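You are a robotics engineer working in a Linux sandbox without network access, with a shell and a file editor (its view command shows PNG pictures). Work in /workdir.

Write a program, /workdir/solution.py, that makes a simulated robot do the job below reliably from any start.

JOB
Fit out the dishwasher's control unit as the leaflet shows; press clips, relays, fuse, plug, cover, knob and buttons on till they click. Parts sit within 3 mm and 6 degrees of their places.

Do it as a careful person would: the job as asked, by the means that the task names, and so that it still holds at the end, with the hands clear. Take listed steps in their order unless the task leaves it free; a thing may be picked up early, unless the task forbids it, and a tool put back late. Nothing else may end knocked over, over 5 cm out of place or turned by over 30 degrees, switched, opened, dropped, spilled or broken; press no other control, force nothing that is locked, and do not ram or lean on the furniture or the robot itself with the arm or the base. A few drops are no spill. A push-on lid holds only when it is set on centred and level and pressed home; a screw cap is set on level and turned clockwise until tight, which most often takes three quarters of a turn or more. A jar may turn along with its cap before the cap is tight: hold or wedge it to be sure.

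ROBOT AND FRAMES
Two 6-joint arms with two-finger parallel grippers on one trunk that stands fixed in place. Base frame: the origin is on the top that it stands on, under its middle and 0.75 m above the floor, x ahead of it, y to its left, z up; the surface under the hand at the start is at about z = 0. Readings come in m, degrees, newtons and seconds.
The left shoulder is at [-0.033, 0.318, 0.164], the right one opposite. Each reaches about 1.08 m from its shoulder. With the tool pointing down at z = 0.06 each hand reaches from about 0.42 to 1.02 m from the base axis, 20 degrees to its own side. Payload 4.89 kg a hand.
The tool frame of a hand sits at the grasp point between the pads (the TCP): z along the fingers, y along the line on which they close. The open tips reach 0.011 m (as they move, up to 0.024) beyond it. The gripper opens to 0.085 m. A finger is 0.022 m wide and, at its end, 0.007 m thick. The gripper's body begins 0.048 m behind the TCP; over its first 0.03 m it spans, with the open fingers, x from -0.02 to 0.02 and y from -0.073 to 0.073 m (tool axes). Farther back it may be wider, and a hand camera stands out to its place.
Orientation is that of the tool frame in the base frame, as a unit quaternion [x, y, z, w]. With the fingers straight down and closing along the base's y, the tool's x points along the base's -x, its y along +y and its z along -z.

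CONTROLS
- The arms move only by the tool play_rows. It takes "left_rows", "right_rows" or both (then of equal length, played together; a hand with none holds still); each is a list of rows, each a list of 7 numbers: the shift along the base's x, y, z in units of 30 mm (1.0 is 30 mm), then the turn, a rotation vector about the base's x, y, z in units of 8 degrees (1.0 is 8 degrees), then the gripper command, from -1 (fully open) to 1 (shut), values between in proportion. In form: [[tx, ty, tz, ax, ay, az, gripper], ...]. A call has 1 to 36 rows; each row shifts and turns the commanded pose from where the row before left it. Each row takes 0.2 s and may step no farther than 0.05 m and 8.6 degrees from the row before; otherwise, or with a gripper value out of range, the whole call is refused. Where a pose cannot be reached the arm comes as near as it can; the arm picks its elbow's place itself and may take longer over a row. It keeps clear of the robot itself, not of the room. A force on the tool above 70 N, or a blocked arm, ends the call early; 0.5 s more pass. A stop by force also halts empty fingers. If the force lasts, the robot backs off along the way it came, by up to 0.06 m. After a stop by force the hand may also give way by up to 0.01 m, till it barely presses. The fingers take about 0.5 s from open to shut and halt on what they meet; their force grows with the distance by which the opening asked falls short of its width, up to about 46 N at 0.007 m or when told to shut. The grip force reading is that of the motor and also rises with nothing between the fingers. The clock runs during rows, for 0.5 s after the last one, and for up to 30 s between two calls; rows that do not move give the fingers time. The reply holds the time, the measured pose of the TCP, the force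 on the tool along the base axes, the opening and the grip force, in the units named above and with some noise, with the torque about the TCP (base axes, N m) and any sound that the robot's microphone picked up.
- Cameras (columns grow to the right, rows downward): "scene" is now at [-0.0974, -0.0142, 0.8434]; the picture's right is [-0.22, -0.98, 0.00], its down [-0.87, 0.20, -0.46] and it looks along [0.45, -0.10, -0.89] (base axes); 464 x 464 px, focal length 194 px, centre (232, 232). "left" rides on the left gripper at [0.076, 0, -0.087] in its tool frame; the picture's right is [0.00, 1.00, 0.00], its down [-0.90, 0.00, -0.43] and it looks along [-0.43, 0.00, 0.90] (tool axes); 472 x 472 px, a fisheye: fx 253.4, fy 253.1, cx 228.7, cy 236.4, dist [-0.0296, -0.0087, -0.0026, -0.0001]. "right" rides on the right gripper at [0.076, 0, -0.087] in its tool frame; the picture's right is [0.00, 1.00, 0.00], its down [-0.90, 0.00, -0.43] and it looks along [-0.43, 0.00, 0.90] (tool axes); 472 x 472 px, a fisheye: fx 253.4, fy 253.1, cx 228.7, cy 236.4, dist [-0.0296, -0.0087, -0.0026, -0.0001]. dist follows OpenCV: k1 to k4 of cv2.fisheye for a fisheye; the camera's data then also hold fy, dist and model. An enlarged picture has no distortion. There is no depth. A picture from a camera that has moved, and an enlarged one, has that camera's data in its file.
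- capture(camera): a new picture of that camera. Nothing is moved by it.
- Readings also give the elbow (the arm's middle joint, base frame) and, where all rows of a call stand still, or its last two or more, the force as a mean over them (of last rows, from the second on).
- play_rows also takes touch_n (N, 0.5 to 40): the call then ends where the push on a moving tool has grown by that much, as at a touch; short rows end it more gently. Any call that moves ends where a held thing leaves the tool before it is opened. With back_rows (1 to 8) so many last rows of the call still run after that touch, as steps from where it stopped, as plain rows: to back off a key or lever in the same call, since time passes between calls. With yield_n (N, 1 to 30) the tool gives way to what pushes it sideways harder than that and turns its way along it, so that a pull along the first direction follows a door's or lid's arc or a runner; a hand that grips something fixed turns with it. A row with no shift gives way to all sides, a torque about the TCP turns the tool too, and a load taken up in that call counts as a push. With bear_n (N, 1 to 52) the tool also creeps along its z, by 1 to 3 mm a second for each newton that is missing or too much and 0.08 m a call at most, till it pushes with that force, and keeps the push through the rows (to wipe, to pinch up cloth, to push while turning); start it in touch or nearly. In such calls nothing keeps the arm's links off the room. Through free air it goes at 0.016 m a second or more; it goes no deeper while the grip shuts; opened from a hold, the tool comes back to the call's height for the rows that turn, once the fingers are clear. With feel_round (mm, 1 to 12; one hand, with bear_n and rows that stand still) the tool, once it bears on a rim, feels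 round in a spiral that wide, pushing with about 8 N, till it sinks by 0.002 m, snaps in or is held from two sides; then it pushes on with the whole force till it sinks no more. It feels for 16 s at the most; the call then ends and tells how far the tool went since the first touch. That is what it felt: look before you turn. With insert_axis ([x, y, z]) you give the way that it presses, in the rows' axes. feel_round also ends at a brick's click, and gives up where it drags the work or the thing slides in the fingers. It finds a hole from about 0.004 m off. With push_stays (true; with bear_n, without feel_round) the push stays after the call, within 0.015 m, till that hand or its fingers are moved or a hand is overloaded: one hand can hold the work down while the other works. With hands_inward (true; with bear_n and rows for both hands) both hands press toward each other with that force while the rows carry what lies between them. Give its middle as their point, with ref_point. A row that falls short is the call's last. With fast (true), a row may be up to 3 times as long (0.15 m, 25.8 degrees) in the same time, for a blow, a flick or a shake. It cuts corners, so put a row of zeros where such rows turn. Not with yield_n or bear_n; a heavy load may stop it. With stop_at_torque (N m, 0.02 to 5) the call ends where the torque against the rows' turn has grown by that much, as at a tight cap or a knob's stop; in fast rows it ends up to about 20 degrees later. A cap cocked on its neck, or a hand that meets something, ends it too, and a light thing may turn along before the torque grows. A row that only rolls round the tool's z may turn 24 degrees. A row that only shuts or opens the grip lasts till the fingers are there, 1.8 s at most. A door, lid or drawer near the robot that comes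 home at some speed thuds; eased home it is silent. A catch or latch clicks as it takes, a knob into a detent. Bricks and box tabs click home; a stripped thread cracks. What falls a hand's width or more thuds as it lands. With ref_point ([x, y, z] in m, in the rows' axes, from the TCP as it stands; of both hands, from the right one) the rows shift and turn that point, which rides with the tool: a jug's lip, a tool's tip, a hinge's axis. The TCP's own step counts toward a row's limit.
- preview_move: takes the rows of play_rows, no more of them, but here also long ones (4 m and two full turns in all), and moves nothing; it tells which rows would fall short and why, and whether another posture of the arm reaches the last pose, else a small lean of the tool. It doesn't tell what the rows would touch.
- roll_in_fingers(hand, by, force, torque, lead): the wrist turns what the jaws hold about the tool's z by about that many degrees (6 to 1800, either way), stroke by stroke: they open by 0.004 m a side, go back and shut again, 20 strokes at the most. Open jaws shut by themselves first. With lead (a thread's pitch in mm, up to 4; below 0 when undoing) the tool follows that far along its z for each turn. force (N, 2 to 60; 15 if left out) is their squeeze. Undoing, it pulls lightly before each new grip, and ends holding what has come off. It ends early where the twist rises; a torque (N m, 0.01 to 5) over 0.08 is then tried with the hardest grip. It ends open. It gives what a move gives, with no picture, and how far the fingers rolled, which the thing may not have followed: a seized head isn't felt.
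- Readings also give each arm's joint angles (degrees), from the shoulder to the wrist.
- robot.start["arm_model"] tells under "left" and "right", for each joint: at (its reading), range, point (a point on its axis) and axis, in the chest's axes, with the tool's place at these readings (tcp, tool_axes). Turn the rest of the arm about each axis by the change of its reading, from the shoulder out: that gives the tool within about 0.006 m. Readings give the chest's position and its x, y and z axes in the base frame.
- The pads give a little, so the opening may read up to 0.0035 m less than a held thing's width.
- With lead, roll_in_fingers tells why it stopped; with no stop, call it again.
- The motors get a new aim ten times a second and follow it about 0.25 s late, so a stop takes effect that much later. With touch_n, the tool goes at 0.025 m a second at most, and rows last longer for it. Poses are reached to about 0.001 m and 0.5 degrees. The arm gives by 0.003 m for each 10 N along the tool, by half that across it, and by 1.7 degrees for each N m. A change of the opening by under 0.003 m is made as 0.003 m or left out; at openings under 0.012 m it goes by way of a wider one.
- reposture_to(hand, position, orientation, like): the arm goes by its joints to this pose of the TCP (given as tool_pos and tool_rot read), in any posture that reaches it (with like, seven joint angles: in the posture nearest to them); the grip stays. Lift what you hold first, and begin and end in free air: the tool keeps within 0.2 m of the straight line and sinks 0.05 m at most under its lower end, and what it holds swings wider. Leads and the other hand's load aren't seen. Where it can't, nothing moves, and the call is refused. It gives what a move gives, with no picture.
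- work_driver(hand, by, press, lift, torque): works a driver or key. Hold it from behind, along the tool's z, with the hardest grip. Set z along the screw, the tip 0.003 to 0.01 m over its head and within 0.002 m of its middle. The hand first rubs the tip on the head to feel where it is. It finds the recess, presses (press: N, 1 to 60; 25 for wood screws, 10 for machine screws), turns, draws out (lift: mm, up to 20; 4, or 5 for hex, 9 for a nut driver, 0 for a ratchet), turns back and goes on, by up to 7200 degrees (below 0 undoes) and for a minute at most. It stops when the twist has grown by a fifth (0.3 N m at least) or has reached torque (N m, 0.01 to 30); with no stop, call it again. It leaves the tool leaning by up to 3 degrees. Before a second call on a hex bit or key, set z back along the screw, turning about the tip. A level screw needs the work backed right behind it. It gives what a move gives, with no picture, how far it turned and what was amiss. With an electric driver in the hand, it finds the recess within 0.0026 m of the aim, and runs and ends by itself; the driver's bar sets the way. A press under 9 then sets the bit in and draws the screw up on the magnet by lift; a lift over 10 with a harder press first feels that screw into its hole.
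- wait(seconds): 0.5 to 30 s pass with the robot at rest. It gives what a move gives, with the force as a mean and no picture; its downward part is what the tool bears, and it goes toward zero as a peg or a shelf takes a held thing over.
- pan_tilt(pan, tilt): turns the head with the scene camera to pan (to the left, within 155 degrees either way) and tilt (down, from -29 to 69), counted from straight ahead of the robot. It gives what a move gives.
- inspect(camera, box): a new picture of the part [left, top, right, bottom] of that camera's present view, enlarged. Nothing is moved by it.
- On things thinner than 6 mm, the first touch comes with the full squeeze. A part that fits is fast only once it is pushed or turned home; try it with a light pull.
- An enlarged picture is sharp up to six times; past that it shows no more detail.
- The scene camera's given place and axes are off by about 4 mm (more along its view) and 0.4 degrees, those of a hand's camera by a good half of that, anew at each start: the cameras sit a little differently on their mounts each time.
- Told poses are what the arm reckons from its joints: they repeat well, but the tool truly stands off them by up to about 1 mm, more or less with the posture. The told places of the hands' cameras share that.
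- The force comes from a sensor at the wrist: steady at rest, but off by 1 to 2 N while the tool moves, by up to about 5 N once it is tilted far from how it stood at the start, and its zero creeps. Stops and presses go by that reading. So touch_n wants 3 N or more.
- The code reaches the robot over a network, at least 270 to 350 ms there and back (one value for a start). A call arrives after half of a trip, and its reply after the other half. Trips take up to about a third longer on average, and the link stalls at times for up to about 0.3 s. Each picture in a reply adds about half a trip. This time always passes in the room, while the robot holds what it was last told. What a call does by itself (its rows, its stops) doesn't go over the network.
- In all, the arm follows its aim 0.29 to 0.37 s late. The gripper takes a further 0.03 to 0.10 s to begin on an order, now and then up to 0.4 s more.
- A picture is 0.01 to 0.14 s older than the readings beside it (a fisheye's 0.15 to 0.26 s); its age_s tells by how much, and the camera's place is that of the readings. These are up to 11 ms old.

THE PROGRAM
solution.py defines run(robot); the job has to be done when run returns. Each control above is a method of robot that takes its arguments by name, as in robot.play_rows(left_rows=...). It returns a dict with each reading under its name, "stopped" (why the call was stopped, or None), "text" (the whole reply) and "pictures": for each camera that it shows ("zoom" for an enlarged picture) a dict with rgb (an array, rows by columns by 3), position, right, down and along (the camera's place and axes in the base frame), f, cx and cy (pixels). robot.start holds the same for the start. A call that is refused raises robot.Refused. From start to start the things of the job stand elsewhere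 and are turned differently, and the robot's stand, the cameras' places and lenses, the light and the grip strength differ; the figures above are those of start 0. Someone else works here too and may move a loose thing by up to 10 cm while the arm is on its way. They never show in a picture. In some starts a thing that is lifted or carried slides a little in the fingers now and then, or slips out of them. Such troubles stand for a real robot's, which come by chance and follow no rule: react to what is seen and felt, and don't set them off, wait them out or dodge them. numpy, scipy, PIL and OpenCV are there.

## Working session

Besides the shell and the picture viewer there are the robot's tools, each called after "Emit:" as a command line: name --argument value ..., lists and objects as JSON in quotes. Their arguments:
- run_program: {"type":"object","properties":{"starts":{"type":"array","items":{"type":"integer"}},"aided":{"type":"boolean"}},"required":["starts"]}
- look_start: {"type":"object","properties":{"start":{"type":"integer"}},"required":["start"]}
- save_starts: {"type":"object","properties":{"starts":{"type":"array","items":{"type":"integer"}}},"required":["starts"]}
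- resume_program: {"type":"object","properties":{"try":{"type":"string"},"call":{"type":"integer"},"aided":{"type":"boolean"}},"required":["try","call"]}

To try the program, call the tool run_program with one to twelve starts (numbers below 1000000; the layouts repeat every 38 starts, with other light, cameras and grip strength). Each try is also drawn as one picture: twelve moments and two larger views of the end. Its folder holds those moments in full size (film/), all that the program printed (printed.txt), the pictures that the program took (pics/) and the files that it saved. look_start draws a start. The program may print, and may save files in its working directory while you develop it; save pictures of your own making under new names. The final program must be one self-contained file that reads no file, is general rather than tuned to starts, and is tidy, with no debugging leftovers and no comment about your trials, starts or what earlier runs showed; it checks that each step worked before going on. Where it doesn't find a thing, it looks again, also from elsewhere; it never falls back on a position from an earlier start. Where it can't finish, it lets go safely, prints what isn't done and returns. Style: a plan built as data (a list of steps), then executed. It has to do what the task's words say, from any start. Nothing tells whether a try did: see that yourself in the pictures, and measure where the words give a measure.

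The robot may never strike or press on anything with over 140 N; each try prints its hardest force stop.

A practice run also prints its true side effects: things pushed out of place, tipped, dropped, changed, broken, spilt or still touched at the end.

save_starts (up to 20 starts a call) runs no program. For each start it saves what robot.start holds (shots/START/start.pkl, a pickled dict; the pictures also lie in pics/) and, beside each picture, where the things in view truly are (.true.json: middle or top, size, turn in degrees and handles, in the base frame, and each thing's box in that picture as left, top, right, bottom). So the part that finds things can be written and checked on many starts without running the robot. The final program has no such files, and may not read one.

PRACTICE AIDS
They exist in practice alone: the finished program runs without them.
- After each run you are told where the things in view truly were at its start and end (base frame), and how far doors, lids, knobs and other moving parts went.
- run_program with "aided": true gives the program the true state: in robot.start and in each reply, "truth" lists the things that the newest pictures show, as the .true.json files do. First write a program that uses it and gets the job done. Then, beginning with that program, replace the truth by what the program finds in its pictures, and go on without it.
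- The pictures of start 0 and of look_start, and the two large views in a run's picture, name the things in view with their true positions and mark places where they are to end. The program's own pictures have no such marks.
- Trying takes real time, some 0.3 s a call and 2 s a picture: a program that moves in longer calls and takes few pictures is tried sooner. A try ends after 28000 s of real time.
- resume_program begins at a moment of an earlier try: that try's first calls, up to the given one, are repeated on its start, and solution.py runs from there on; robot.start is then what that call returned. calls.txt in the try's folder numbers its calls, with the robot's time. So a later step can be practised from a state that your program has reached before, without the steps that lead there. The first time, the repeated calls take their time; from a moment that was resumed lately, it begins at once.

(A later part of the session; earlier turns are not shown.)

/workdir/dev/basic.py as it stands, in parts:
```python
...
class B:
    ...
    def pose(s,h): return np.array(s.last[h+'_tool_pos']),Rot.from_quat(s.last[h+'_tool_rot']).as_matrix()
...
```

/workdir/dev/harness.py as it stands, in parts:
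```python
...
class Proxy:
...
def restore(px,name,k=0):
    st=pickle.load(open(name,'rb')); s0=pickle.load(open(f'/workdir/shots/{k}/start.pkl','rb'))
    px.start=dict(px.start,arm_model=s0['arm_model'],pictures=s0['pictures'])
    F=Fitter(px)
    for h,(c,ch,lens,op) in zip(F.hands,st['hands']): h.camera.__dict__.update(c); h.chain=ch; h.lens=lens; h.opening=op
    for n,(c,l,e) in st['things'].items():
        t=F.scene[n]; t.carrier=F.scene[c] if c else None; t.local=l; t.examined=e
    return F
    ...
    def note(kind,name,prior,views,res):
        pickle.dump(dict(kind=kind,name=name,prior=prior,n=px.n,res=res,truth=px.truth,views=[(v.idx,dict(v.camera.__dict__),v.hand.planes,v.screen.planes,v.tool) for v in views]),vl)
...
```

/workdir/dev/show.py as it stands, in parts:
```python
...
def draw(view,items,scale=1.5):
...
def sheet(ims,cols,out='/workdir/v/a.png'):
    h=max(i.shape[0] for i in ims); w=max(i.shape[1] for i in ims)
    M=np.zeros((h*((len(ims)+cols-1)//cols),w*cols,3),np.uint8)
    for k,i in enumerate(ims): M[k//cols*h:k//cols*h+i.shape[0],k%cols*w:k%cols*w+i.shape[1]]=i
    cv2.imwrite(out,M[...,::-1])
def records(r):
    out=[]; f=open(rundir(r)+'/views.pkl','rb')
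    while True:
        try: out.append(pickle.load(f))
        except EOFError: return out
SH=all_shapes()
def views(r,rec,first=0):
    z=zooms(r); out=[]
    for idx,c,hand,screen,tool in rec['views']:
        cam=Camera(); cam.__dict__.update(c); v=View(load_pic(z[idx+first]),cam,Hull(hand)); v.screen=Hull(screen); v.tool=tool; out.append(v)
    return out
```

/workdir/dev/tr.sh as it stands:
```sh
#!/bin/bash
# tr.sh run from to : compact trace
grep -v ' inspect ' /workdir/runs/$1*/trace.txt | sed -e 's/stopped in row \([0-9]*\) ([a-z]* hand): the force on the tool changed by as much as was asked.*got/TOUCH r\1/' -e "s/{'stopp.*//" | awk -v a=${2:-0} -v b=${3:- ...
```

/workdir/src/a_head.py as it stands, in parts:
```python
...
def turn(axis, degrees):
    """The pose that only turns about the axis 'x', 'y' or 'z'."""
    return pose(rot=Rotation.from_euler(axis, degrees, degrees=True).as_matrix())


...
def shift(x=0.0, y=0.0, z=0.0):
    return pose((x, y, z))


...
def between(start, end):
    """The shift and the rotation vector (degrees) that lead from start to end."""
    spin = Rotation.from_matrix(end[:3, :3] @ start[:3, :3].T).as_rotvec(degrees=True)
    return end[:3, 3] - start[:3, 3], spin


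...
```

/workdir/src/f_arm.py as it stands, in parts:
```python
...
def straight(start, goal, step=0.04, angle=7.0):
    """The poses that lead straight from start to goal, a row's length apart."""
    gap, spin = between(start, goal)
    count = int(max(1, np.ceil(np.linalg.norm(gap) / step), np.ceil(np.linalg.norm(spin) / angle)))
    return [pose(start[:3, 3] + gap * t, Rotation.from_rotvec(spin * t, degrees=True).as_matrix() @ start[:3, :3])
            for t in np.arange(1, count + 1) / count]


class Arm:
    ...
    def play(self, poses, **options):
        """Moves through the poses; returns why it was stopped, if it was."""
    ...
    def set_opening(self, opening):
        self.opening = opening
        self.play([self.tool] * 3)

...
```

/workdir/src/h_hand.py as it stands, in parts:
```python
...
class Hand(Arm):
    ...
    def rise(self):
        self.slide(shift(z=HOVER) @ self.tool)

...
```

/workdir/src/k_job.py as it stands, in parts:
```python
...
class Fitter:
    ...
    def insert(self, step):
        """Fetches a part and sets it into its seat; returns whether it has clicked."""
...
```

View /workdir/runs/016_start0/film.png

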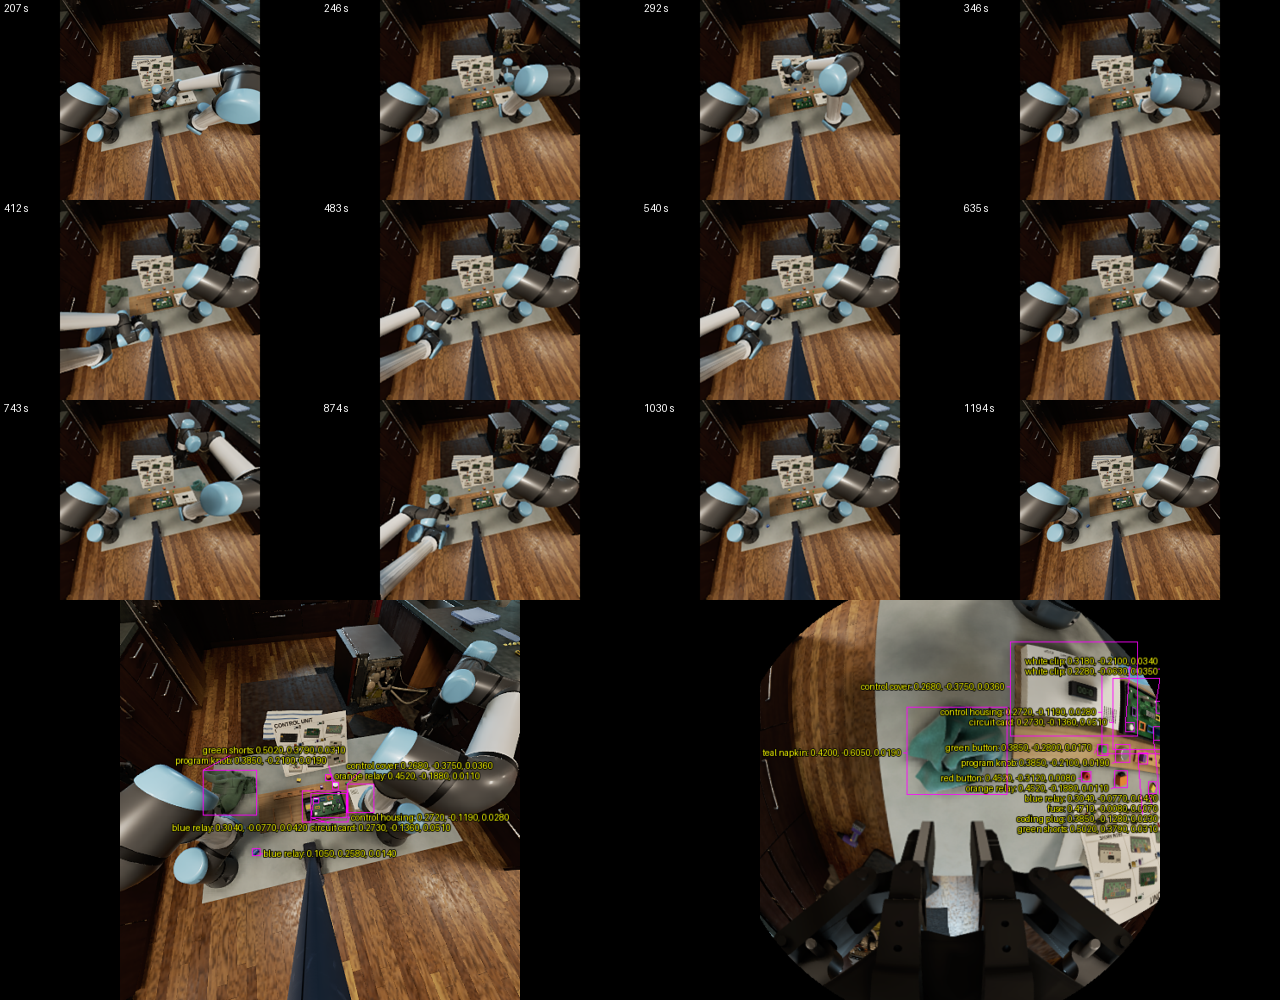

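```bash
cd /workdir && bash dev/tr.sh 016 69 83; bash dev/tr.sh 016 99 121;  bash dev/tr.sh 016 188 206; bash dev/tr.sh 016 316 322; bash dev/tr.sh 016 494 530 260 | cut -c1-260
```

```text
70 t341.7 r n13 {'touch_n': 5.0} p[395.0, -439.6, 47.0] f[-0.2, 0.1, 0.2] g30.8  
#   short 0.4
71 t343.5 r n3  p[395.0, -439.6, 47.0] f[-0.2, 0.2, 0.4] g16.8  
72 t345.5 r n5  p[395.2, -439.4, 97.2] f[0.2, 0.2, -0.1] g16.8  
74 t350.1 r n16  p[299.5, -79.8, 114.5] f[-0.2, -0.2, -0.2] g16.8  
#   confirm card 0.94 err[-0.3, 0.2, -0.9] lean0/0 yaw-90/-90.0
77 t354.6 r n13 {'touch_n': 5.3} p[299.7, -78.8, 70.4] f[-0.2, 0.1, -0.8] g16.8 TOUCH r13"}
#   short 5.3
78 t356.4 r n4 {'bear_n': 10} p[300.2, -78.4, 69.5] f[-2.2, -1.9, 8.5] g16.8  
#   borne 4.4  False
79 t358.4 r n5 {'bear_n': 20} p[300.3, -78.4, 69.4] f[-4.5, -3.8, 19.7] g16.8  
80 t360.3 r n5 {'bear_n': 35} p[300.2, -78.1, 69.4] f[-4.9, -6.7, 33.0] g16.8  
81 t362.3 r n5 {'bear_n': 52} p[300.5, -78.0, 69.0] f[-8.2, -10.9, 51.8] g16.8  
82 t364.1 r n4 {'bear_n': 2} p[300.1, -78.1, 63.9] f[1.3, 0.3, 3.7] g16.8  {'heard': 'snap'}
#   pressed True [1.3 0.3 3.7]
83 t365.9 r n3  p[299.9, -78.1, 62.9] f[0.1, -0.4, 0.1] g21.6  
101 t397.3 l n13  p[425.9, 184.9, 86.3] f[-1.1, 1.1, -2.1] g42.0  
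#   confirm second blue relay 0.73 err[-1.2, 0.7, -0.3] lean90/90 yaw74/73.0
103 t401.5 l n14 {'touch_n': 5.0} p[427.3, 185.6, 35.7] f[-1.0, 0.9, -1.5] g42.0  
#   short -0.5
104 t403.3 l n3  p[427.4, 185.6, 35.7] f[-0.8, 0.5, -1.1] g28.0  
105 t405.3 l n5  p[427.1, 185.5, 86.3] f[-1.9, 1.5, -2.8] g28.0  
107 t411.9 l n26  p[147.4, 181.5, 78.6] f[1.7, 0.4, 1.7] g28.0  
109 t416.5 l n15 {'touch_n': 5.3} p[145.3, 180.5, 26.9] f[2.1, 0.3, 2.3] g28.0 TOUCH r15"}
#   short -0.8
110 t418.3 l n3  p[146.1, 180.1, 27.3] f[2.1, 0.2, 1.4] g41.6  
111 t420.3 l n5  p[146.0, 180.1, 76.9] f[1.8, 0.3, 0.7] g41.6  
113 t425.0 l n17  p[252.1, 135.9, 98.9] f[-1.0, 1.4, -0.6] g41.6  
116 t429.2 l n12  p[140.9, 133.3, 98.0] f[0.4, 0.9, -0.6] g41.6  
119 t434.7 l n13  p[217.6, 165.4, 97.9] f[-0.4, 0.5, 0.3] g41.6  
# examine second blue relay FAILED [0.43 0.12] err[-1.7, -0.6, -1.0] lean1/0 yaw120/120.0
189 t566.7 l n25  p[162.6, 190.8, 89.0] f[-0.6, 1.2, 0.7] g30.8  
#   confirm second blue relay 0.93 err[-0.4, -0.9, 1.2] lean0/0 yaw121/120.0
191 t570.8 l n13 {'touch_n': 5.0} p[164.0, 189.7, 39.4] f[-0.9, -0.1, 0.9] g30.8  
#   short 0.3
192 t572.6 l n3  p[164.0, 189.7, 39.5] f[-0.6, 0.9, 0.2] g16.8  
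193 t574.6 l n5  p[163.3, 190.2, 89.0] f[-1.0, 0.3, 0.4] g16.8  
195 t578.7 l n14  p[300.1, -117.5, 115.2] f[-0.6, -0.3, 0.7] g16.8  
#   confirm card 0.92 err[-0.9, 0.5, -0.4] lean0/0 yaw-90/-90.0
198 t583.2 l n13 {'touch_n': 5.5} p[299.8, -117.8, 71.5] f[-0.5, -0.1, 1.6] g16.8 TOUCH r13"}
#   short 6.1
199 t585.0 l n4 {'bear_n': 10} p[299.6, -117.8, 71.5] f[0.1, 2.0, 10.5] g16.8  
#   borne 6.1  False
200 t591.6 l n4 {'bear_n': 10, 'feel_round': 4} p[301.4, -117.1, 71.6] f[0.1, 0.5, 0.7] g16.8 stopped in row 4 (left hand): it sank and bears again, or is held from two sides; the commanded pose is now the measured one {'the left 
#   borne 6.2 {'feel_round': 4} False
201 t593.6 l n5  p[300.9, -117.6, 121.4] f[-0.4, 0.4, -1.4] g16.8  
203 t597.8 l n14  p[164.0, 189.1, 89.3] f[-0.9, 0.1, -0.1] g16.8  
204 t601.7 l n14 {'touch_n': 4.5} p[164.2, 189.4, 39.5] f[-0.9, 0.0, 0.8] g16.8 TOUCH r14"}
#   short 0.0
205 t603.5 l n3  p[164.2, 189.5, 39.5] f[-1.1, 0.5, 0.3] g25.6  
206 t605.5 l n5  p[164.1, 189.6, 89.4] f[-0.9, 0.1, 0.1] g25.6  
317 t810.4 l n25  p[164.1, 191.2, 87.5] f[0.1, 0.3, -0.4] g30.8  
#   confirm second blue relay 0.94 err[-0.7, 1.0, -0.8] lean0/0 yaw122/121.0
319 t814.6 l n14 {'touch_n': 5.0} p[164.0, 191.2, 37.5] f[0.0, -0.1, 0.4] g30.8  
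#   short 0.4
320 t816.4 l n3  p[164.0, 191.2, 37.6] f[-0.1, 0.2, 0.3] g0.0  
321 t818.4 l n3  p[163.9, 191.2, 37.5] f[0.2, 0.2, 0.2] g24.8  
322 t820.4 l n5  p[163.6, 191.1, 87.0] f[-0.8, 0.2, -0.6] g24.8  
495 t1103.9 r n20  p[399.5, -608.9, 319.8] f[0.3, 0.1, 0.3] g21.6  
496 preview l "left hand would fall short: row 4, 5, 6, 7, 8, 9, 10, 11, 12, 13, 14, 15 (row 4: the arm would meet the robot's body; short by 0.048 m and 12.0 degrees; another posture of the arm reaches the last pose)"
497 preview l "left hand would fall short: row 4, 5, 6, 7, 8, 9, 10, 11, 12, 13, 14, 15, 16, 17, 18, 19, 20, 21, 22, 23 (row 4: the arm would meet the robot's body; short by 0.048 m and 12.0 degrees; another posture of the arm reaches the last p"
498 preview l "left hand would fall short: row 4, 5, 6, 7, 8, 9, 10, 11, 12, 13, 14, 15 (row 4: the arm would meet the robot's body; short by 0.048 m and 12.0 degrees; another posture of the arm reaches the last pose)"
499 preview l "left hand would fall short: row 4, 5, 6, 7, 8, 9, 10, 11, 12, 13, 14, 15 (row 4: the arm would meet the robot's body; short by 0.048 m and 12.0 degrees; another posture of the arm reaches the last pose)"
500 preview r 'right hand would fall short: row 9, 10, 11, 12 (row 9: the arm would meet the other arm; short by 0.081 m and 11.0 degrees; another posture of the arm reaches the last pose)'
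501 preview l "left hand would fall short: row 4, 5, 6, 7, 8, 9, 10, 11, 12, 13, 14, 15, 16, 17, 18, 19, 20, 21, 22, 23 (row 4: the arm would meet the robot's body; short by 0.048 m and 12.0 degrees; another posture of the arm reaches the last p"
502 preview l "left hand would fall short: row 4, 5, 6, 7, 8, 9, 10, 11, 12, 13, 14, 15, 16, 17, 18, 19, 20, 21, 22, 23 (row 4: the arm would meet the robot's body; short by 0.048 m and 12.0 degrees; another posture of the arm reaches the last p"
503 preview r 'right hand would fall short: row 9, 10, 11, 12, 13, 14, 15 (row 9: the arm would meet the other arm; short by 0.081 m and 11.0 degrees; another posture of the arm reaches the last pose)'
504 preview r 'right hand would fall short: row 9, 10, 11, 12 (row 9: the arm would meet the other arm; short by 0.076 m and 10.0 degrees; another posture of the arm reaches the last pose)'
505 preview r 'right hand would fall short: row 9, 10, 11, 12 (row 9: the arm would meet the other arm; short by 0.086 m and 11.0 degrees; another posture of the arm reaches the last pose)'
506 preview r 'right hand would fall short: row 9, 10, 11, 12 (row 9: the arm would meet the other arm; short by 0.095 m and 13.0 degrees; another posture of the arm reaches the last pose)'
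507 preview r 'right hand would fall short: row 9, 10, 11, 12, 13, 14, 15 (row 9: the arm would meet the other arm; short by 0.076 m and 10.0 degrees; another posture of the arm reaches the last pose)'
508 preview r 'right hand would fall short: row 9, 10, 11, 12, 13, 14, 15 (row 9: the arm would meet the other arm; short by 0.086 m and 11.0 degrees; another posture of the arm reaches the last pose)'
509 preview r 'right hand would fall short: row 9, 10, 11, 12, 13, 14, 15 (row 9: the arm would meet the other arm; short by 0.095 m and 13.0 degrees; another posture of the arm reaches the last pose)'
510 preview r 'right hand would fall short: row 9, 10, 11, 12 (row 9: the arm would meet the other arm; short by 0.087 m and 12.0 degrees; another posture of the arm reaches the last pose)'
511 preview r 'right hand would fall short: row 9, 10, 11, 12 (row 9: the arm would meet the other arm; short by 0.103 m and 14.0 degrees; another posture of the arm reaches the last pose)'
512 preview r 'right hand would fall short: row 9, 10, 11, 12, 13, 14, 15 (row 9: the arm would meet the other arm; short by 0.087 m and 12.0 degrees; another posture of the arm reaches the last pose)'
513 preview r 'right hand would fall short: row 9, 10, 11, 12, 13, 14, 15 (row 9: the arm would meet the other arm; short by 0.103 m and 14.0 degrees; another posture of the arm reaches the last pose)'
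#   no move second blue relay 0.8s
514 preview r 'right hand would fall short: row 9, 10, 11, 12 (row 9: the arm would meet the other arm; short by 0.081 m and 11.0 degrees; another posture of the arm reaches the last pose)'
515 preview r 'right hand would fall short: row 9, 10, 11, 12, 17 (row 9: the arm would meet the other arm; short by 0.081 m and 11.0 degrees; another posture of the arm reaches the last pose)'
516 preview r 'right hand would fall short: row 9, 10, 11, 12 (row 9: the arm would meet the other arm; short by 0.078 m and 3.0 degrees; another posture of the arm reaches the last pose)'
517 preview r 'right hand would fall short: row 9, 10, 11, 12, 17, 18 (row 9: the arm would meet the other arm; short by 0.078 m and 3.0 degrees; another posture of the arm reaches the last pose)'
518 preview r 'right hand would fall short: row 9, 10, 11, 12 (row 9: the arm would meet the other arm; short by 0.078 m and 3.0 degrees; another posture of the arm reaches the last pose)'
519 preview r 'right hand would fall short: row 11, 12, 13, 14, 15, 16, 17 (row 11: the arm would meet the other arm; short by 0.013 m and 3.0 degrees; another posture of the arm reaches the last pose)'
520 preview r 'right hand would fall short: row 11, 12, 13, 14, 15, 16, 17 (row 11: the arm would meet the other arm; short by 0.013 m and 3.0 degrees; another posture of the arm reaches the last pose)'
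521 preview r 'right hand would fall short: row 11, 12, 13, 14, 15, 16, 17, 18 (row 11: the arm would meet the other arm; short by 0.013 m and 3.0 degrees; another posture of the arm reaches the last pose)'
522 preview r 'right hand would fall short: row 9, 10, 11, 12 (row 9: the arm would meet the other arm; short by 0.081 m and 11.0 degrees; another posture of the arm reaches the last pose)'
523 preview r 'right hand would fall short: row 9, 10, 11, 12, 17 (row 9: the arm would meet the other arm; short by 0.081 m and 11.0 degrees; another posture of the arm reaches the last pose)'
524 preview r 'right hand would fall short: row 9, 10, 11, 12 (row 9: the arm would meet the other arm; short by 0.076 m and 10.0 degrees; another posture of the arm reaches the last pose)'
525 preview r 'right hand would fall short: row 9, 10, 11, 12, 17 (row 9: the arm would meet the other arm; short by 0.076 m and 10.0 degrees; another posture of the arm reaches the last pose)'
526 preview r 'right hand would fall short: row 9, 10, 11, 12 (row 9: the arm would meet the other arm; short by 0.086 m and 11.0 degrees; another posture of the arm reaches the last pose)'
527 preview r 'right hand would fall short: row 9, 10, 11, 12, 17 (row 9: the arm would meet the other arm; short by 0.086 m and 11.0 degrees; another posture of the arm reaches the last pose)'
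528 preview r 'right hand would fall short: row 9, 10, 11, 12 (row 9: the arm would meet the other arm; short by 0.078 m and 3.0 degrees; another posture of the arm reaches the last pose)'
529 preview r 'right hand would fall short: row 9, 10, 11, 12, 17, 18 (row 9: the arm would meet the other arm; short by 0.078 m and 3.0 degrees; another posture of the arm reaches the last pose)'
530 preview r 'right hand would fall short: row 9, 10, 11, 12 (row 9: the arm would meet the other arm; short by 0.078 m and 3.0 degrees; another posture of the arm reaches the last pose)'
```

```bash
cd /workdir && ls runs/016_start0 runs/016_start0/pics | head -20; cat > /tmp/s1.py <<'EOF'
import sys; sys.path.insert(0,'/workdir/dev')
from show import *
R=records('016')
for i,r in enumerate(R[:60]): print(i,r['kind'],r['name'],r['n'],[v[0] for v in r['views']],np.round(r['res'][1:],2),end=' | ')
EOF
python /tmp/s1.py
```

```text
runs/016_start0:
calls.txt
film
film.png
pics
printed.txt
s4.pkl
s5.pkl
s6.pkl
solution.py
trace.txt
views.pkl

runs/016_start0/pics:
165_zoom.json
165_zoom.png
168_zoom.json
168_zoom.png
172_zoom.json
172_zoom.png
0 identify first clip 6 [0, 1] [0.92 0.92] | 1 refine first clip 10 [2] [0.96] | 2 refine first clip 16 [3] [0.95] | 3 refine card 17 [4] [0.96] | 4 identify first clip 26 [5, 6] [0.9 0.9] | 5 refine card 40 [7, 8] [0.79] | 6 refine first clip 40 [7, 8] [0.68] | 7 identify first blue relay 46 [9, 10] [0.92 0.52] | 8 refine first blue relay 50 [11] [0.94] | 9 refine first blue relay 56 [12] [0.95] | 10 identify first blue relay 65 [13, 14] [0.92 0.46] | 11 refine first blue relay 69 [15] [0.97] | 12 refine first blue relay 75 [16] [0.94] | 13 refine card 76 [17] [0.94] | 14 refine card 90 [18, 19] [0.8] | 15 refine first blue relay 90 [18, 19] [0.88] | 16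 identify first blue relay 98 [20, 21] [0.82 0.27] | 17 refine first blue relay 102 [22] [0.73] | 18 refine first blue relay 108 [23] [0.74] | 19 identify first blue relay 117 [24, 25] [0.72 0.08] | 20 identify first blue relay 120 [24, 25, 26] [0.43 0.12] | 21 identify first blue relay 146 [35, 36] [0.35 0.  ] | 22 identify first blue relay 176 [47, 48] [0.77 0.42] | 23 refine card 184 [49, 50] [0.8] | 24 refine first blue relay 190 [51] [0.93] | 25 refine first blue relay 196 [52] [0.9] | 26 refine card 197 [53] [0.92] | 27 refine card 214 [54, 55] [0.37] | 28 refine card 240 [64, 65] [0.81] | 29 identify first blue relay 248 [66, 67] [0.3 0. ] | 30 identify first blue relay 274 [76, 77] [0.33 0.  ] | 31 identify first blue relay 304 [88, 89] [0.73 0.22] | 32 refine card 312 [90, 91] [0.79] | 33 refine first blue relay 318 [92] [0.94] | 34 identify first blue relay 328 [93, 94] [0.1 0. ] | 35 identify first blue relay 355 [103, 104] [0.19 0.02] | 36 identify first blue relay 388 [115, 116] [0.22 0.02] | 37 identify first blue relay 394 [117, 118] [0.2 0. ] | 38 identify first blue relay 400 [119, 120] [0.16 0.  ] | 39 identify first blue relay 434 [131, 132] [0.21 0.04] | 40 identify first blue relay 440 [133, 134] [0.13 0.01] | 41 identify first blue relay 446 [135, 136] [0.01 0.  ] | 42 refine card 455 [137, 138] [0.77] | 43 identify first blue relay 485 [147, 148] [0.77 0.39] | 44 refine card 493 [149, 150] [0.8] | 
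```

```bash
cd /workdir && bash dev/tr.sh 016 17 35; grep -a '^200 ' runs/016_start0/trace.txt | cut -c100-700; cat > /tmp/s1.py <<'EOF'
import sys; sys.path.insert(0,'/workdir/dev')
from show import *
R=records('016')
ims=[]
for i in (12,13,25,26):
    r=R[i]
    for v in views('016',r): ims.append(draw(v,[(SH[r['name']],r['res'][0])],1.6))
sheet(ims,2)
EOF
python /tmp/s1.py
```

```text
18 t254.4 r n15 {'touch_n': 5.6} p[316.3, -211.1, 58.8] f[0.0, -0.2, 0.4] g14.8 TOUCH r15"}
#   short 2.2
19 t256.2 r n3  p[316.2, -211.1, 58.8] f[0.1, -0.1, -0.1] g19.6  
20 t258.2 r n5  p[316.2, -211.2, 108.4] f[0.2, 0.2, -0.2] g19.6  
22 t260.9 r n7  p[401.9, -265.3, 117.3] f[-0.1, -0.1, 0.0] g19.6  
25 t264.3 r n8  p[336.2, -156.2, 117.2] f[0.2, -0.2, 0.4] g19.6  
# examine second clip 2 [0.9 0.9] err[-0.4, 0.1, -0.4] lean0/0 yaw70/-37.0
29 t269.0 r n6  p[311.8, -210.5, 115.4] f[0.0, 0.0, 0.2] g0.0  
30 t273.1 r n15 {'touch_n': 5.0} p[312.3, -211.5, 65.4] f[0.0, -0.1, 1.7] g0.0 TOUCH r15"}
#   short 0.1
31 t275.1 r n5 {'bear_n': 20} p[312.2, -211.2, 64.8] f[-2.5, -2.4, 19.8] g0.0  
32 t277.0 r n5 {'bear_n': 35} p[312.7, -211.4, 63.8] f[-5.9, -4.2, 35.2] g0.0  {'heard': 'snap'}
33 t278.8 r n4 {'bear_n': 2} p[312.6, -211.5, 64.3] f[0.3, -0.3, 3.9] g0.0  
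#   pressed True [ 0.3 -0.3  3.9]
34 t280.8 r n5  p[311.8, -211.3, 114.2] f[0.1, 0.1, -0.1] g0.0  
ed in row 4 (left hand): it sank and bears again, or is held from two sides; the commanded pose is now the measured one {'the left tool went since the first touch': [0.0018, 0.0007, 0.0], 'stopped in row 4 (left hand)': 'it sank and bears again, or is held from two sides; the commanded pose is now the measured one'}
```

View /workdir/v/a.png

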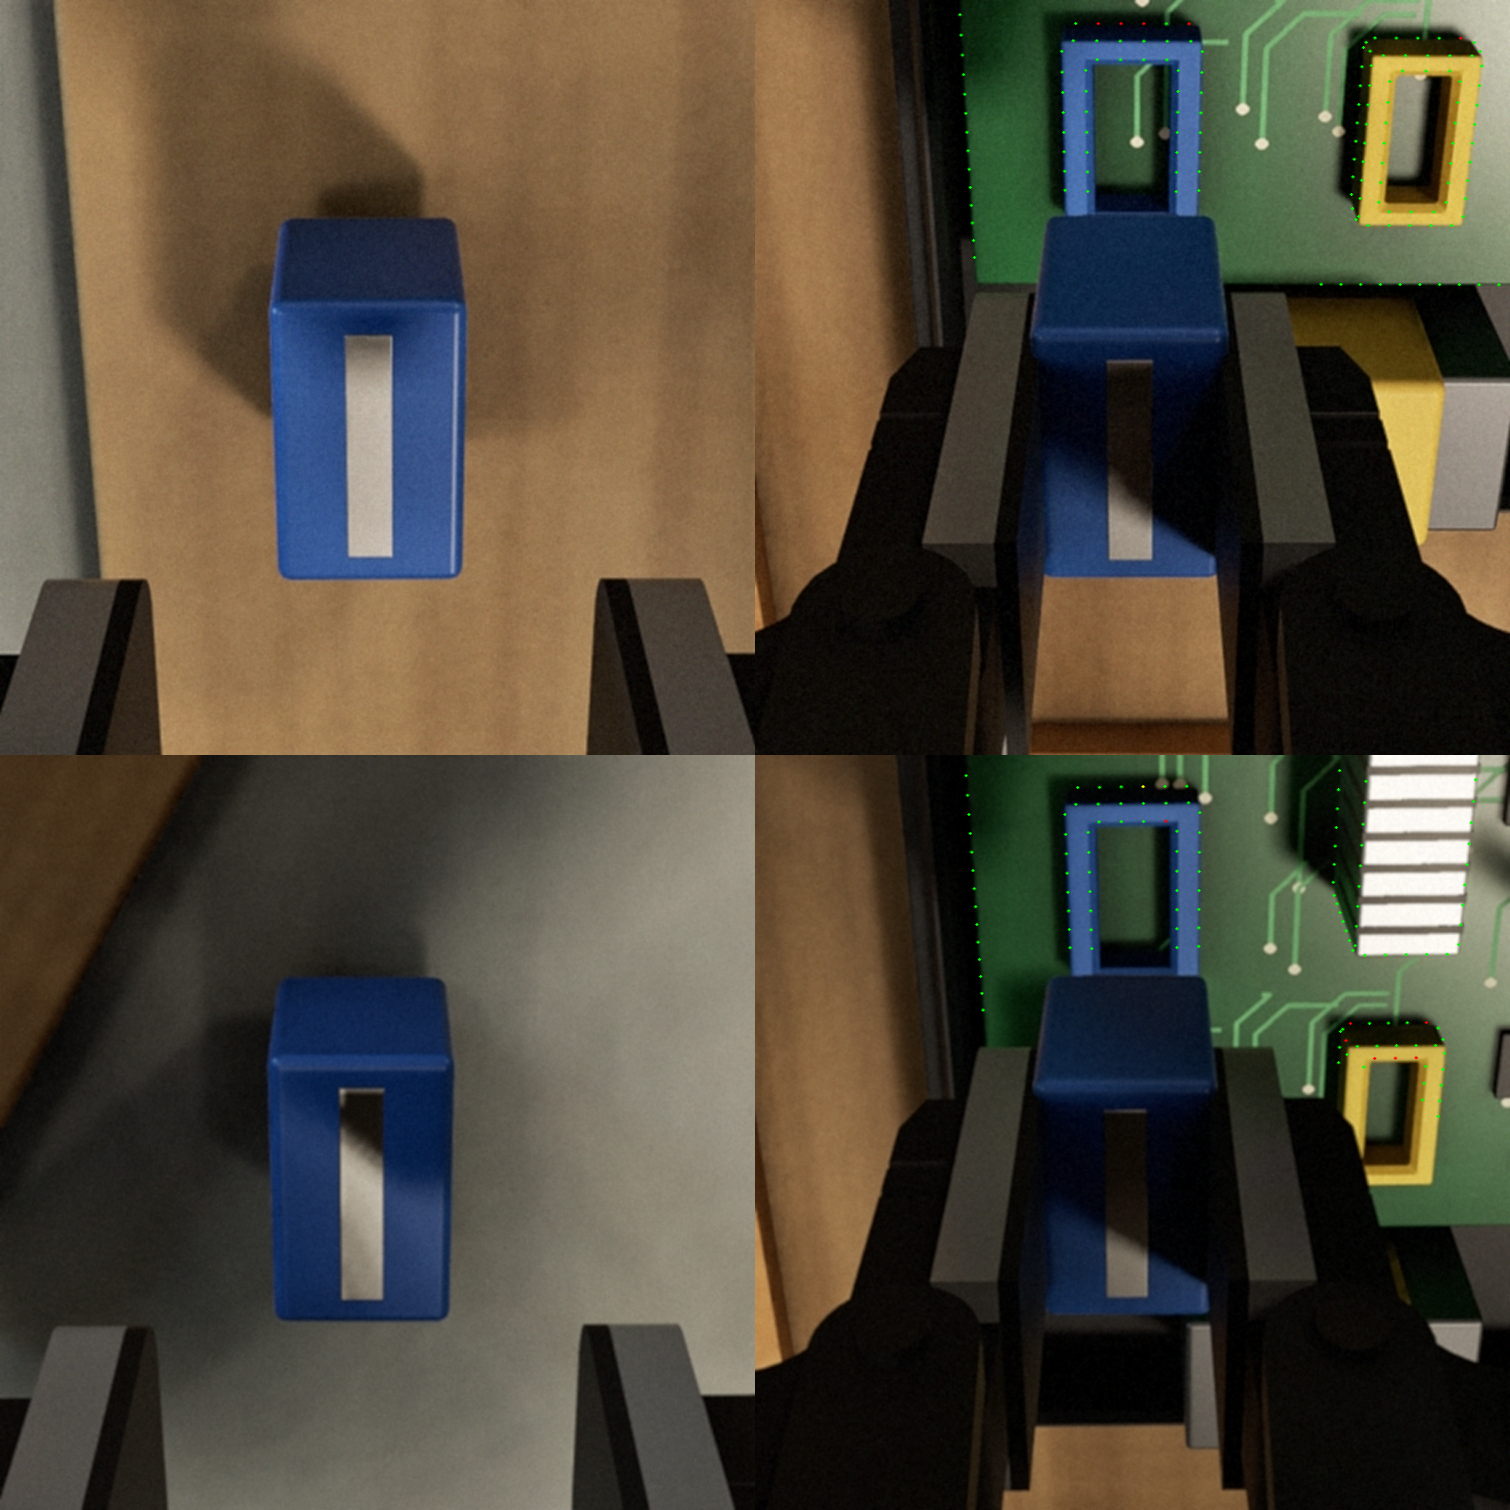

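```bash
cd /workdir && sed -i 's/def views(r,rec,first=0):/def views(r,rec,first=None):/; s/    z=zooms(r); out=\[\]/    z=zooms(r); out=[]; first=first or 0/' dev/show.py && sed -n '205,214p' runs/016_start0/calls.txt && cat > solution.py <<'EOF'
import sys; sys.path.insert(0,'/workdir/dev')
from harness import *
def run(robot):
    px=Proxy(robot)
    F=restore(px,'/workdir/runs/016_start0/s4.pkl')
    h=F.hands[0]; h.opening=0
    g=h.tool.copy(); g[:3,3]=[.2997,-.0790,.0651]
    def trial(dx,dy,a):
        t=pose(g[:3,3]+[dx*MM,dy*MM,0],turn('z',a)[:3,:3]@g[:3,:3])
        h.play([shift(z=.014)@t]*4)
        h.play(straight(h.tool,shift(z=.002)@t,2*MM),touch_n=3.0)
        print((dx,dy,a),np.round((h.tool[:3,3]-g[:3,3])*1000,1),h.force,h.reply.get('heard') or '')
        return t
    for d in (0,-.7,-1.4,-2.1,.7,1.4,2.1): trial(d,0,0)
    for d in (-.7,-1.4,-2.1,.7,1.4,2.1): trial(0,d,0)
    for a in (-3,-1.5,1.5,3,0): trial(0,0,a)
    h.rise()
EOF
```

```text
205 341.7 s play_rows
206 343.5 s play_rows
207 345.5 s play_rows
208 345.9 s preview_move
209 350.1 s play_rows
210 350.4 s inspect
211 350.9 s inspect
212 354.6 s play_rows
213 356.4 s play_rows
214 358.4 s play_rows
```

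Emit:
resume_program --try "016_start0" --call 211 --aided false

```text
start 0: the program ran to its end; ended at 426 s after 37 calls; force stops 0; side effects: control relay1 is still touched; picture: runs/017_start0/film.png
truly, at the start (base frame, m): control housing middle [0.268, -0.12, 0.028], turned -90.0 degrees; circuit card middle [0.263, 0.145, 0.044], turned 93.0 degrees; white clip middle [0.356, -0.372, 0.016], turned 59.0 degrees; white clip middle [0.434, -0.37, 0.007], turned -37.0 degrees; blue relay middle [0.413, 0.189, 0.018], turned 73.0 degrees; blue relay middle [0.469, -0.082, 0.009], turned -68.0 degrees; orange relay middle [0.452, -0.188, 0.011], turned 105.0 degrees; fuse middle [0.471, -0.008, 0.007], turned 65.0 degrees; coding plug middle [0.385, -0.128, 0.023], turned -90.0 degrees; control cover middle [0.268, -0.375, 0.036], turned -90.0 degrees; program knob middle [0.385, -0.21, 0.019], turned -90.0 degrees; green button middle [0.385, -0.28, 0.017], turned -90.0 degrees; red button middle [0.452, -0.312, 0.008], turned -47.0 degrees; teal napkin middle [0.42, -0.605, 0.019], its own corners [[0.491, -0.613, 0.002], [0.465, -0.687, 0.001], [0.424, -0.636, 0.049], [0.442, -0.522, 0.001]], 26% lying open; control unit leaflet middle [0.62, -0.128, 0.133], turned -88.0 degrees; control unit parts board middle [0.31, -0.13, 0.009], turned -90.0 degrees
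truly, at the end (base frame, m): control housing middle [0.268, -0.12, 0.028], turned -90.0 degrees; circuit card middle [0.267, -0.137, 0.051], turned -90.0 degrees; white clip middle [0.224, -0.063, 0.035], turned 66.0 degrees; white clip middle [0.312, -0.211, 0.034], turned -37.0 degrees; blue relay middle [0.413, 0.189, 0.018], turned 73.0 degrees; blue relay middle [0.299, -0.079, 0.098], turned -90.0 degrees; orange relay middle [0.452, -0.188, 0.011], turned 105.0 degrees; fuse middle [0.471, -0.008, 0.007], turned 65.0 degrees; coding plug middle [0.385, -0.128, 0.023], turned -90.0 degrees; control cover middle [0.268, -0.375, 0.036], turned -90.0 degrees; program knob middle [0.385, -0.21, 0.019], turned -90.0 degrees; green button middle [0.385, -0.28, 0.017], turned -90.0 degrees; red button middle [0.452, -0.312, 0.008], turned -47.0 degrees; control unit parts board middle [0.31, -0.13, 0.009], turned -90.0 degrees; control unit leaflet middle [0.62, -0.128, 0.133], turned -88.0 degrees; green shorts middle [0.502, 0.379, 0.031], its own corners (two of the hem, then the upper outer ends) [[0.542, 0.425, 0.001], [0.436, 0.406, 0.001], [0.424, 0.394, 0.034], [0.499, 0.484, 0.002]], the middle of its top edge [0.422, 0.344, 0.057], 22% lying open
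(0, 0, 0) [ 0.1 -0.3  5.6] [-0.1 -0.2 -0.5] 
(-0.7, 0, 0) [-0.7 -0.2  5.8] [ 0.1  0.4 -0.7] 
(-1.4, 0, 0) [-1.1  0.8  5.9] [ 0.8  0.5 -1.1] 
(-2.1, 0, 0) [-2.6  0.   5.9] [ 0.2 -0.2 -0.6] 
(0.7, 0, 0) [ 0.5 -0.3  5.8] [-0.4  0.1  0.9] 
(1.4, 0, 0) [ 1.6 -0.4  6. ] [-0.3 -0.2  0.8] 
(2.1, 0, 0) [ 1.6 -0.3  6.2] [0.  0.3 0.6] 
(0, -0.7, 0) [-0.2 -0.7  5.6] [-0.3 -0.1 -0.9] 
(0, -1.4, 0) [ 0.4 -1.3  5.9] [-0.1  0.3 -0.5] 
(0, -2.1, 0) [ 0.  -2.   5.8] [0.  0.2 0.4] 
(0, 0.7, 0) [-0.5  0.9  6.2] [ 0.1  0.1 -0.9] 
(0, 1.4, 0) [0.4 1.6 5.7] [-0.3  0.2 -0.6] 
(0, 2.1, 0) [0.1 2.2 5.9] [-0.2  0.2  0.2] 
(0, 0, -3) [-0.5  0.1  6.2] [ 0.1  0.2 -0.7] 
(0, 0, -1.5) [0.1 0.  6.1] [-0.1 -0.2 -0.4] 
(0, 0, 1.5) [-0.2  0.   6.1] [-0.1  0.2 -0.8] 
(0, 0, 3) [0.1 0.  5.6] [-0.1  0.1 -0.6] 
(0, 0, 0) [-0.5  0.1  5.7] [-0.2 -0.1 -0.8]
```

```bash
cd /workdir && cat > solution.py <<'EOF'
import sys; sys.path.insert(0,'/workdir/dev')
from harness import *
def run(robot):
    px=Proxy(robot)
    F=restore(px,'/workdir/runs/016_start0/s4.pkl')
    h=F.hands[0]; h.opening=0
    g=h.tool.copy(); g[:3,3]=[.2997,-.0790,.0651]
    def p(tag): print(tag,np.round((h.tool[:3,3]-g[:3,3])*1000,1),np.round(between(g,h.tool)[1],1),h.force,h.reply['right_ft_torque'],h.reply.get('heard') or '')
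    h.play([shift(z=.014)@g]*4)
    h.play(straight(h.tool,shift(z=.002)@g,2*MM),touch_n=3.0); p('touch')
    robot.inspect(camera='right',box=[180,190,280,290])
    for f in (2,4,6):
        h.play([h.tool]*4,bear_n=f); p(f)
    def step(dx,dy,a,f=5):
        t=pose(h.tool[:3,3]+[dx*MM,dy*MM,0],turn('z',a)[:3,:3]@h.tool[:3,:3])
        h.play([t]*4,bear_n=f); p((dx,dy,a))
    for s in ((-.6,0,0),(-.6,0,0),(.6,0,0),(.6,0,0),(.6,0,0),(.6,0,0),(-.6,0,0),(-.6,0,0),(0,-.6,0),(0,-.6,0),(0,.6,0),(0,.6,0),(0,.6,0),(0,.6,0),(0,-.6,0),(0,-.6,0),(0,0,2),(0,0,-4),(0,0,2)): step(*s)
    for f in (10,15,20,25,30,35):
        h.play([h.tool]*4,bear_n=f); p(f)
    h.play([h.tool]*4,bear_n=2); p(2)
    h.set_opening(.022); h.rise()
EOF
python - <<'EOF'
import cv2,glob
z=sorted(glob.glob('/workdir/runs/016_start0/pics/*_zoom.png'),key=lambda f:int(f.split('/')[-1].split('_')[0]))
a=cv2.imread(z[17]); b=cv2.imread(z[53])
import numpy as np
def g(i): return np.uint8(255*(i/255.)**.6)
o=np.hstack([cv2.resize(g(a[10:160,180:300]),None,fx=5,fy=5,interpolation=cv2.INTER_CUBIC),cv2.resize(g(a[10:160,350:470]),None,fx=5,fy=5,interpolation=cv2.INTER_CUBIC)])
cv2.imwrite('/workdir/v/a.png',o)
EOF
```

```text
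(no output)
```

Emit:
resume_program --try "016_start0" --call 211 --aided false

```text
start 0: the program ran to its end; ended at 411 s after 34 calls; force stops 0; side effects: none; picture: runs/018_start0/film.png
truly, at the start (base frame, m): control housing middle [0.268, -0.12, 0.028], turned -90.0 degrees; circuit card middle [0.263, 0.145, 0.044], turned 93.0 degrees; white clip middle [0.356, -0.372, 0.016], turned 59.0 degrees; white clip middle [0.434, -0.37, 0.007], turned -37.0 degrees; blue relay middle [0.413, 0.189, 0.018], turned 73.0 degrees; blue relay middle [0.469, -0.082, 0.009], turned -68.0 degrees; orange relay middle [0.452, -0.188, 0.011], turned 105.0 degrees; fuse middle [0.471, -0.008, 0.007], turned 65.0 degrees; coding plug middle [0.385, -0.128, 0.023], turned -90.0 degrees; control cover middle [0.268, -0.375, 0.036], turned -90.0 degrees; program knob middle [0.385, -0.21, 0.019], turned -90.0 degrees; green button middle [0.385, -0.28, 0.017], turned -90.0 degrees; red button middle [0.452, -0.312, 0.008], turned -47.0 degrees; teal napkin middle [0.42, -0.605, 0.019], its own corners [[0.491, -0.613, 0.002], [0.465, -0.687, 0.001], [0.424, -0.636, 0.049], [0.442, -0.522, 0.001]], 26% lying open; control unit leaflet middle [0.62, -0.128, 0.133], turned -88.0 degrees; control unit parts board middle [0.31, -0.13, 0.009], turned -90.0 degrees
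truly, at the end (base frame, m): control housing middle [0.268, -0.12, 0.028], turned -90.0 degrees; circuit card middle [0.268, -0.137, 0.051], turned -90.0 degrees; white clip middle [0.225, -0.062, 0.035], turned 66.0 degrees; white clip middle [0.312, -0.211, 0.034], turned -37.0 degrees; blue relay middle [0.414, 0.189, 0.018], turned 73.0 degrees; blue relay middle [0.3, -0.078, 0.046], turned -90.0 degrees; orange relay middle [0.452, -0.188, 0.011], turned 105.0 degrees; fuse middle [0.471, -0.008, 0.007], turned 65.0 degrees; coding plug middle [0.385, -0.128, 0.023], turned -90.0 degrees; control cover middle [0.268, -0.375, 0.036], turned -90.0 degrees; program knob middle [0.385, -0.21, 0.019], turned -90.0 degrees; green button middle [0.385, -0.28, 0.017], turned -90.0 degrees; red button middle [0.452, -0.312, 0.008], turned -47.0 degrees; control unit parts board middle [0.31, -0.13, 0.009], turned -90.0 degrees; control unit leaflet middle [0.62, -0.128, 0.133], turned -88.0 degrees; green shorts middle [0.502, 0.379, 0.031], its own corners (two of the hem, then the upper outer ends) [[0.542, 0.425, 0.001], [0.436, 0.406, 0.001], [0.424, 0.394, 0.034], [0.499, 0.484, 0.002]], the middle of its top edge [0.422, 0.344, 0.057], 22% lying open
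touch [-0.4  0.5  5.7] [-0.1  0.1 -0. ] [ 0.4  0.2 -0.7] [0.04, -0.09, 0.01] 
2 [-0.4  0.6  5.2] [-0.1  0.1 -0. ] [-0.7 -0.7  3.2] [0.0, -0.01, 0.0] 
4 [-0.4  0.6  5.2] [-0.1  0.1 -0. ] [-0.7 -0.6  3.2] [-0.01, 0.01, 0.02] 
6 [-0.4  0.7  5.2] [-0.1  0.1 -0. ] [-1.  -1.2  5.8] [0.0, 0.03, 0.01] 
(-0.6, 0, 0) [-0.5  0.6  5.2] [0. 0. 0.] [-0.6 -0.7  6. ] [-0.01, -0.03, 0.0] 
(-0.6, 0, 0) [-0.6  0.5  5.2] [ 0.1 -0.2 -0. ] [1.9 0.7 5.3] [0.08, -0.08, 0.0] 
(0.6, 0, 0) [-0.6  0.4  5. ] [ 0.1 -0.2 -0. ] [1.8 1.  5. ] [0.04, -0.1, 0.0] 
(0.6, 0, 0) [-0.4  0.5  5. ] [-0.1  0.1 -0. ] [-0.6 -0.8  6.5] [-0.03, 0.04, 0.01] 
(0.6, 0, 0) [0.2 0.5 5.1] [0. 0. 0.] [-0.5 -0.3  3.7] [0.0, -0.02, 0.0] 
(0.6, 0, 0) [0.6 0.5 5. ] [0. 0. 0.] [-0.5 -0.3  3.4] [-0.01, -0.01, 0.0] 
(-0.6, 0, 0) [0.6 0.5 5. ] [0. 0. 0.] [-0.7 -0.2  3.4] [-0.01, -0.04, 0.0] 
(-0.6, 0, 0) [0.4 0.4 5. ] [ 0.2 -0.2  0. ] [1.5 1.  5.2] [0.04, -0.08, 0.0] 
(0, -0.6, 0) [0.3 0.4 5. ] [ 0.2 -0.2  0. ] [1.3 0.9 5.2] [0.03, -0.09, 0.0] 
(0, -0.6, 0) [0.4 0.  4.9] [ 0.2 -0.1  0. ] [-0.3  2.2  3. ] [0.11, -0.05, 0.0] 
(0, 0.6, 0) [0.3 0.  4.8] [ 0.2 -0.2  0. ] [1.5 1.3 5.3] [0.06, -0.09, 0.01] 
(0, 0.6, 0) [0.1 0.2 4.8] [-0.1 -0.1 -0. ] [-0.8 -0.6  6. ] [-0.02, -0.05, 0.0] 
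(0, 0.6, 0) [-0.3  0.7  5. ] [-0.1 -0.1 -0. ] [-0.1 -0.4  3.5] [0.02, -0.03, 0.0] 
(0, 0.6, 0) [0.  0.9 5. ] [0. 0. 0.] [-0.3  0.   3.5] [-0.03, -0.05, 0.0] 
(0, -0.6, 0) [0. 1. 5.] [-0.1  0.1 -0. ] [-0.9 -0.7  6.4] [-0.03, -0.01, 0.0] 
(0, -0.6, 0) [-0.1  0.6  4.9] [0.2 0.  0. ] [-0.5  1.8  5.7] [0.03, -0.02, 0.0] 
(0, 0, 2) [-0.1  0.2  4.9] [-0.2  0.2  1.9] [0.1 1.2 3.5] [0.09, -0.02, -0.01] 
(0, 0, -4) [-0.1  0.3  4.8] [-0.2  0.1 -1.9] [-0.8 -0.6  6.5] [-0.02, 0.0, 0.02] 
(0, 0, 2) [-0.1  0.3  4.7] [-0.2  0.2 -0. ] [-0.3  0.1  3.3] [-0.03, -0.01, -0.01] 
10 [-0.1  0.3  4.7] [-0.2  0.2  0.1] [-1.5 -0.9  8.8] [-0.07, 0.03, 0.0] 
15 [0.  0.3 4.5] [-0.1  0.1  0.1] [-2.9 -1.9 14.1] [-0.07, 0.02, -0.01] 
20 [0.  0.3 4.5] [-0.1  0.1 -0. ] [-3.9 -2.9 19.3] [-0.06, 0.04, -0.02] 
25 [0.1 0.4 4.5] [0. 0. 0.] [-4.3 -3.9 22.1] [-0.01, 0.1, -0.02] 
30 [0.2 0.4 4.3] [-0.   0.   0.1] [-6.  -5.2 28.7] [-0.02, 0.06, -0.02] 
35 [0.2 0.4 4.2] [0.3 0.  0.1] [-4.3 -5.  35.2] [0.03, 0.12, 0.01] 
2 [-0.1  0.4  4.3] [ 0.1 -0.1  0. ] [-0.6 -0.4  3.6] [0.06, -0.05, -0.02]
```

View /workdir/v/a.png

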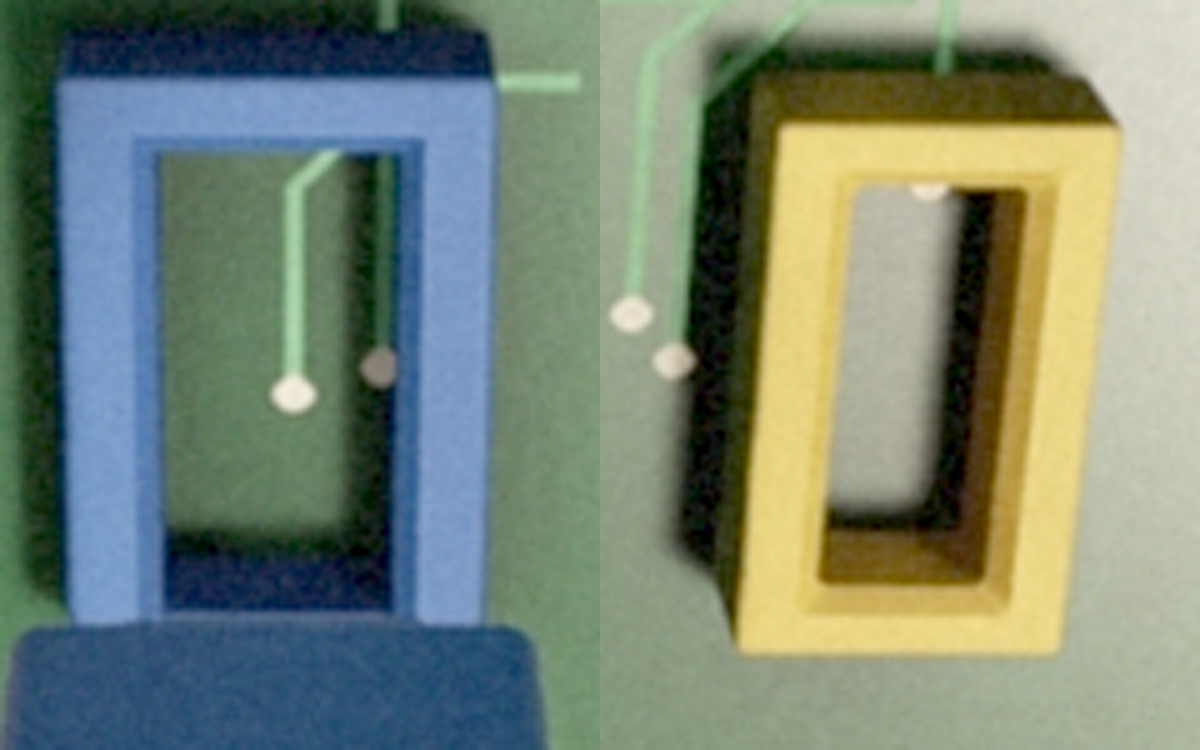

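```bash
cd /workdir && cat > solution.py <<'EOF'
import sys; sys.path.insert(0,'/workdir/dev')
from harness import *
def run(robot):
    px=Proxy(robot)
    F=restore(px,'/workdir/runs/016_start0/s4.pkl')
    h=F.hands[0]; h.opening=0
    g=h.tool.copy(); g[:3,3]=[.2997,-.0790,.0651]
    def p(tag): print(tag,np.round((h.tool[:3,3]-g[:3,3])*1000,1),np.round(between(g,h.tool)[1],1),h.force,h.reply['right_ft_torque'],h.reply.get('heard') or '')
    def trial(dx,dy,f=6):
        t=shift(dx*MM,dy*MM)@g
        h.play([shift(z=.012)@t]*4)
        h.play(straight(h.tool,shift(z=.002)@t,2*MM),touch_n=3.0)
        h.play([h.tool]*3,bear_n=f); p((dx,dy))
    for d in (-4,-3,-2,-1,0,1,2,3,4): trial(d,.5)
    for d in (-3,-2,-1,1.5,2.5,3.5): trial(0,d)
    trial(0,.5)
    for f in (30,40,45,52):
        h.play([h.tool]*15,bear_n=f); p(f)
        h.note(robot.wait(seconds=1)); p('wait')
        if h.clicked: break
    h.play([h.tool]*4,bear_n=2); p(2)
    h.set_opening(.022); h.rise()
EOF
```

```text
(no output)
```

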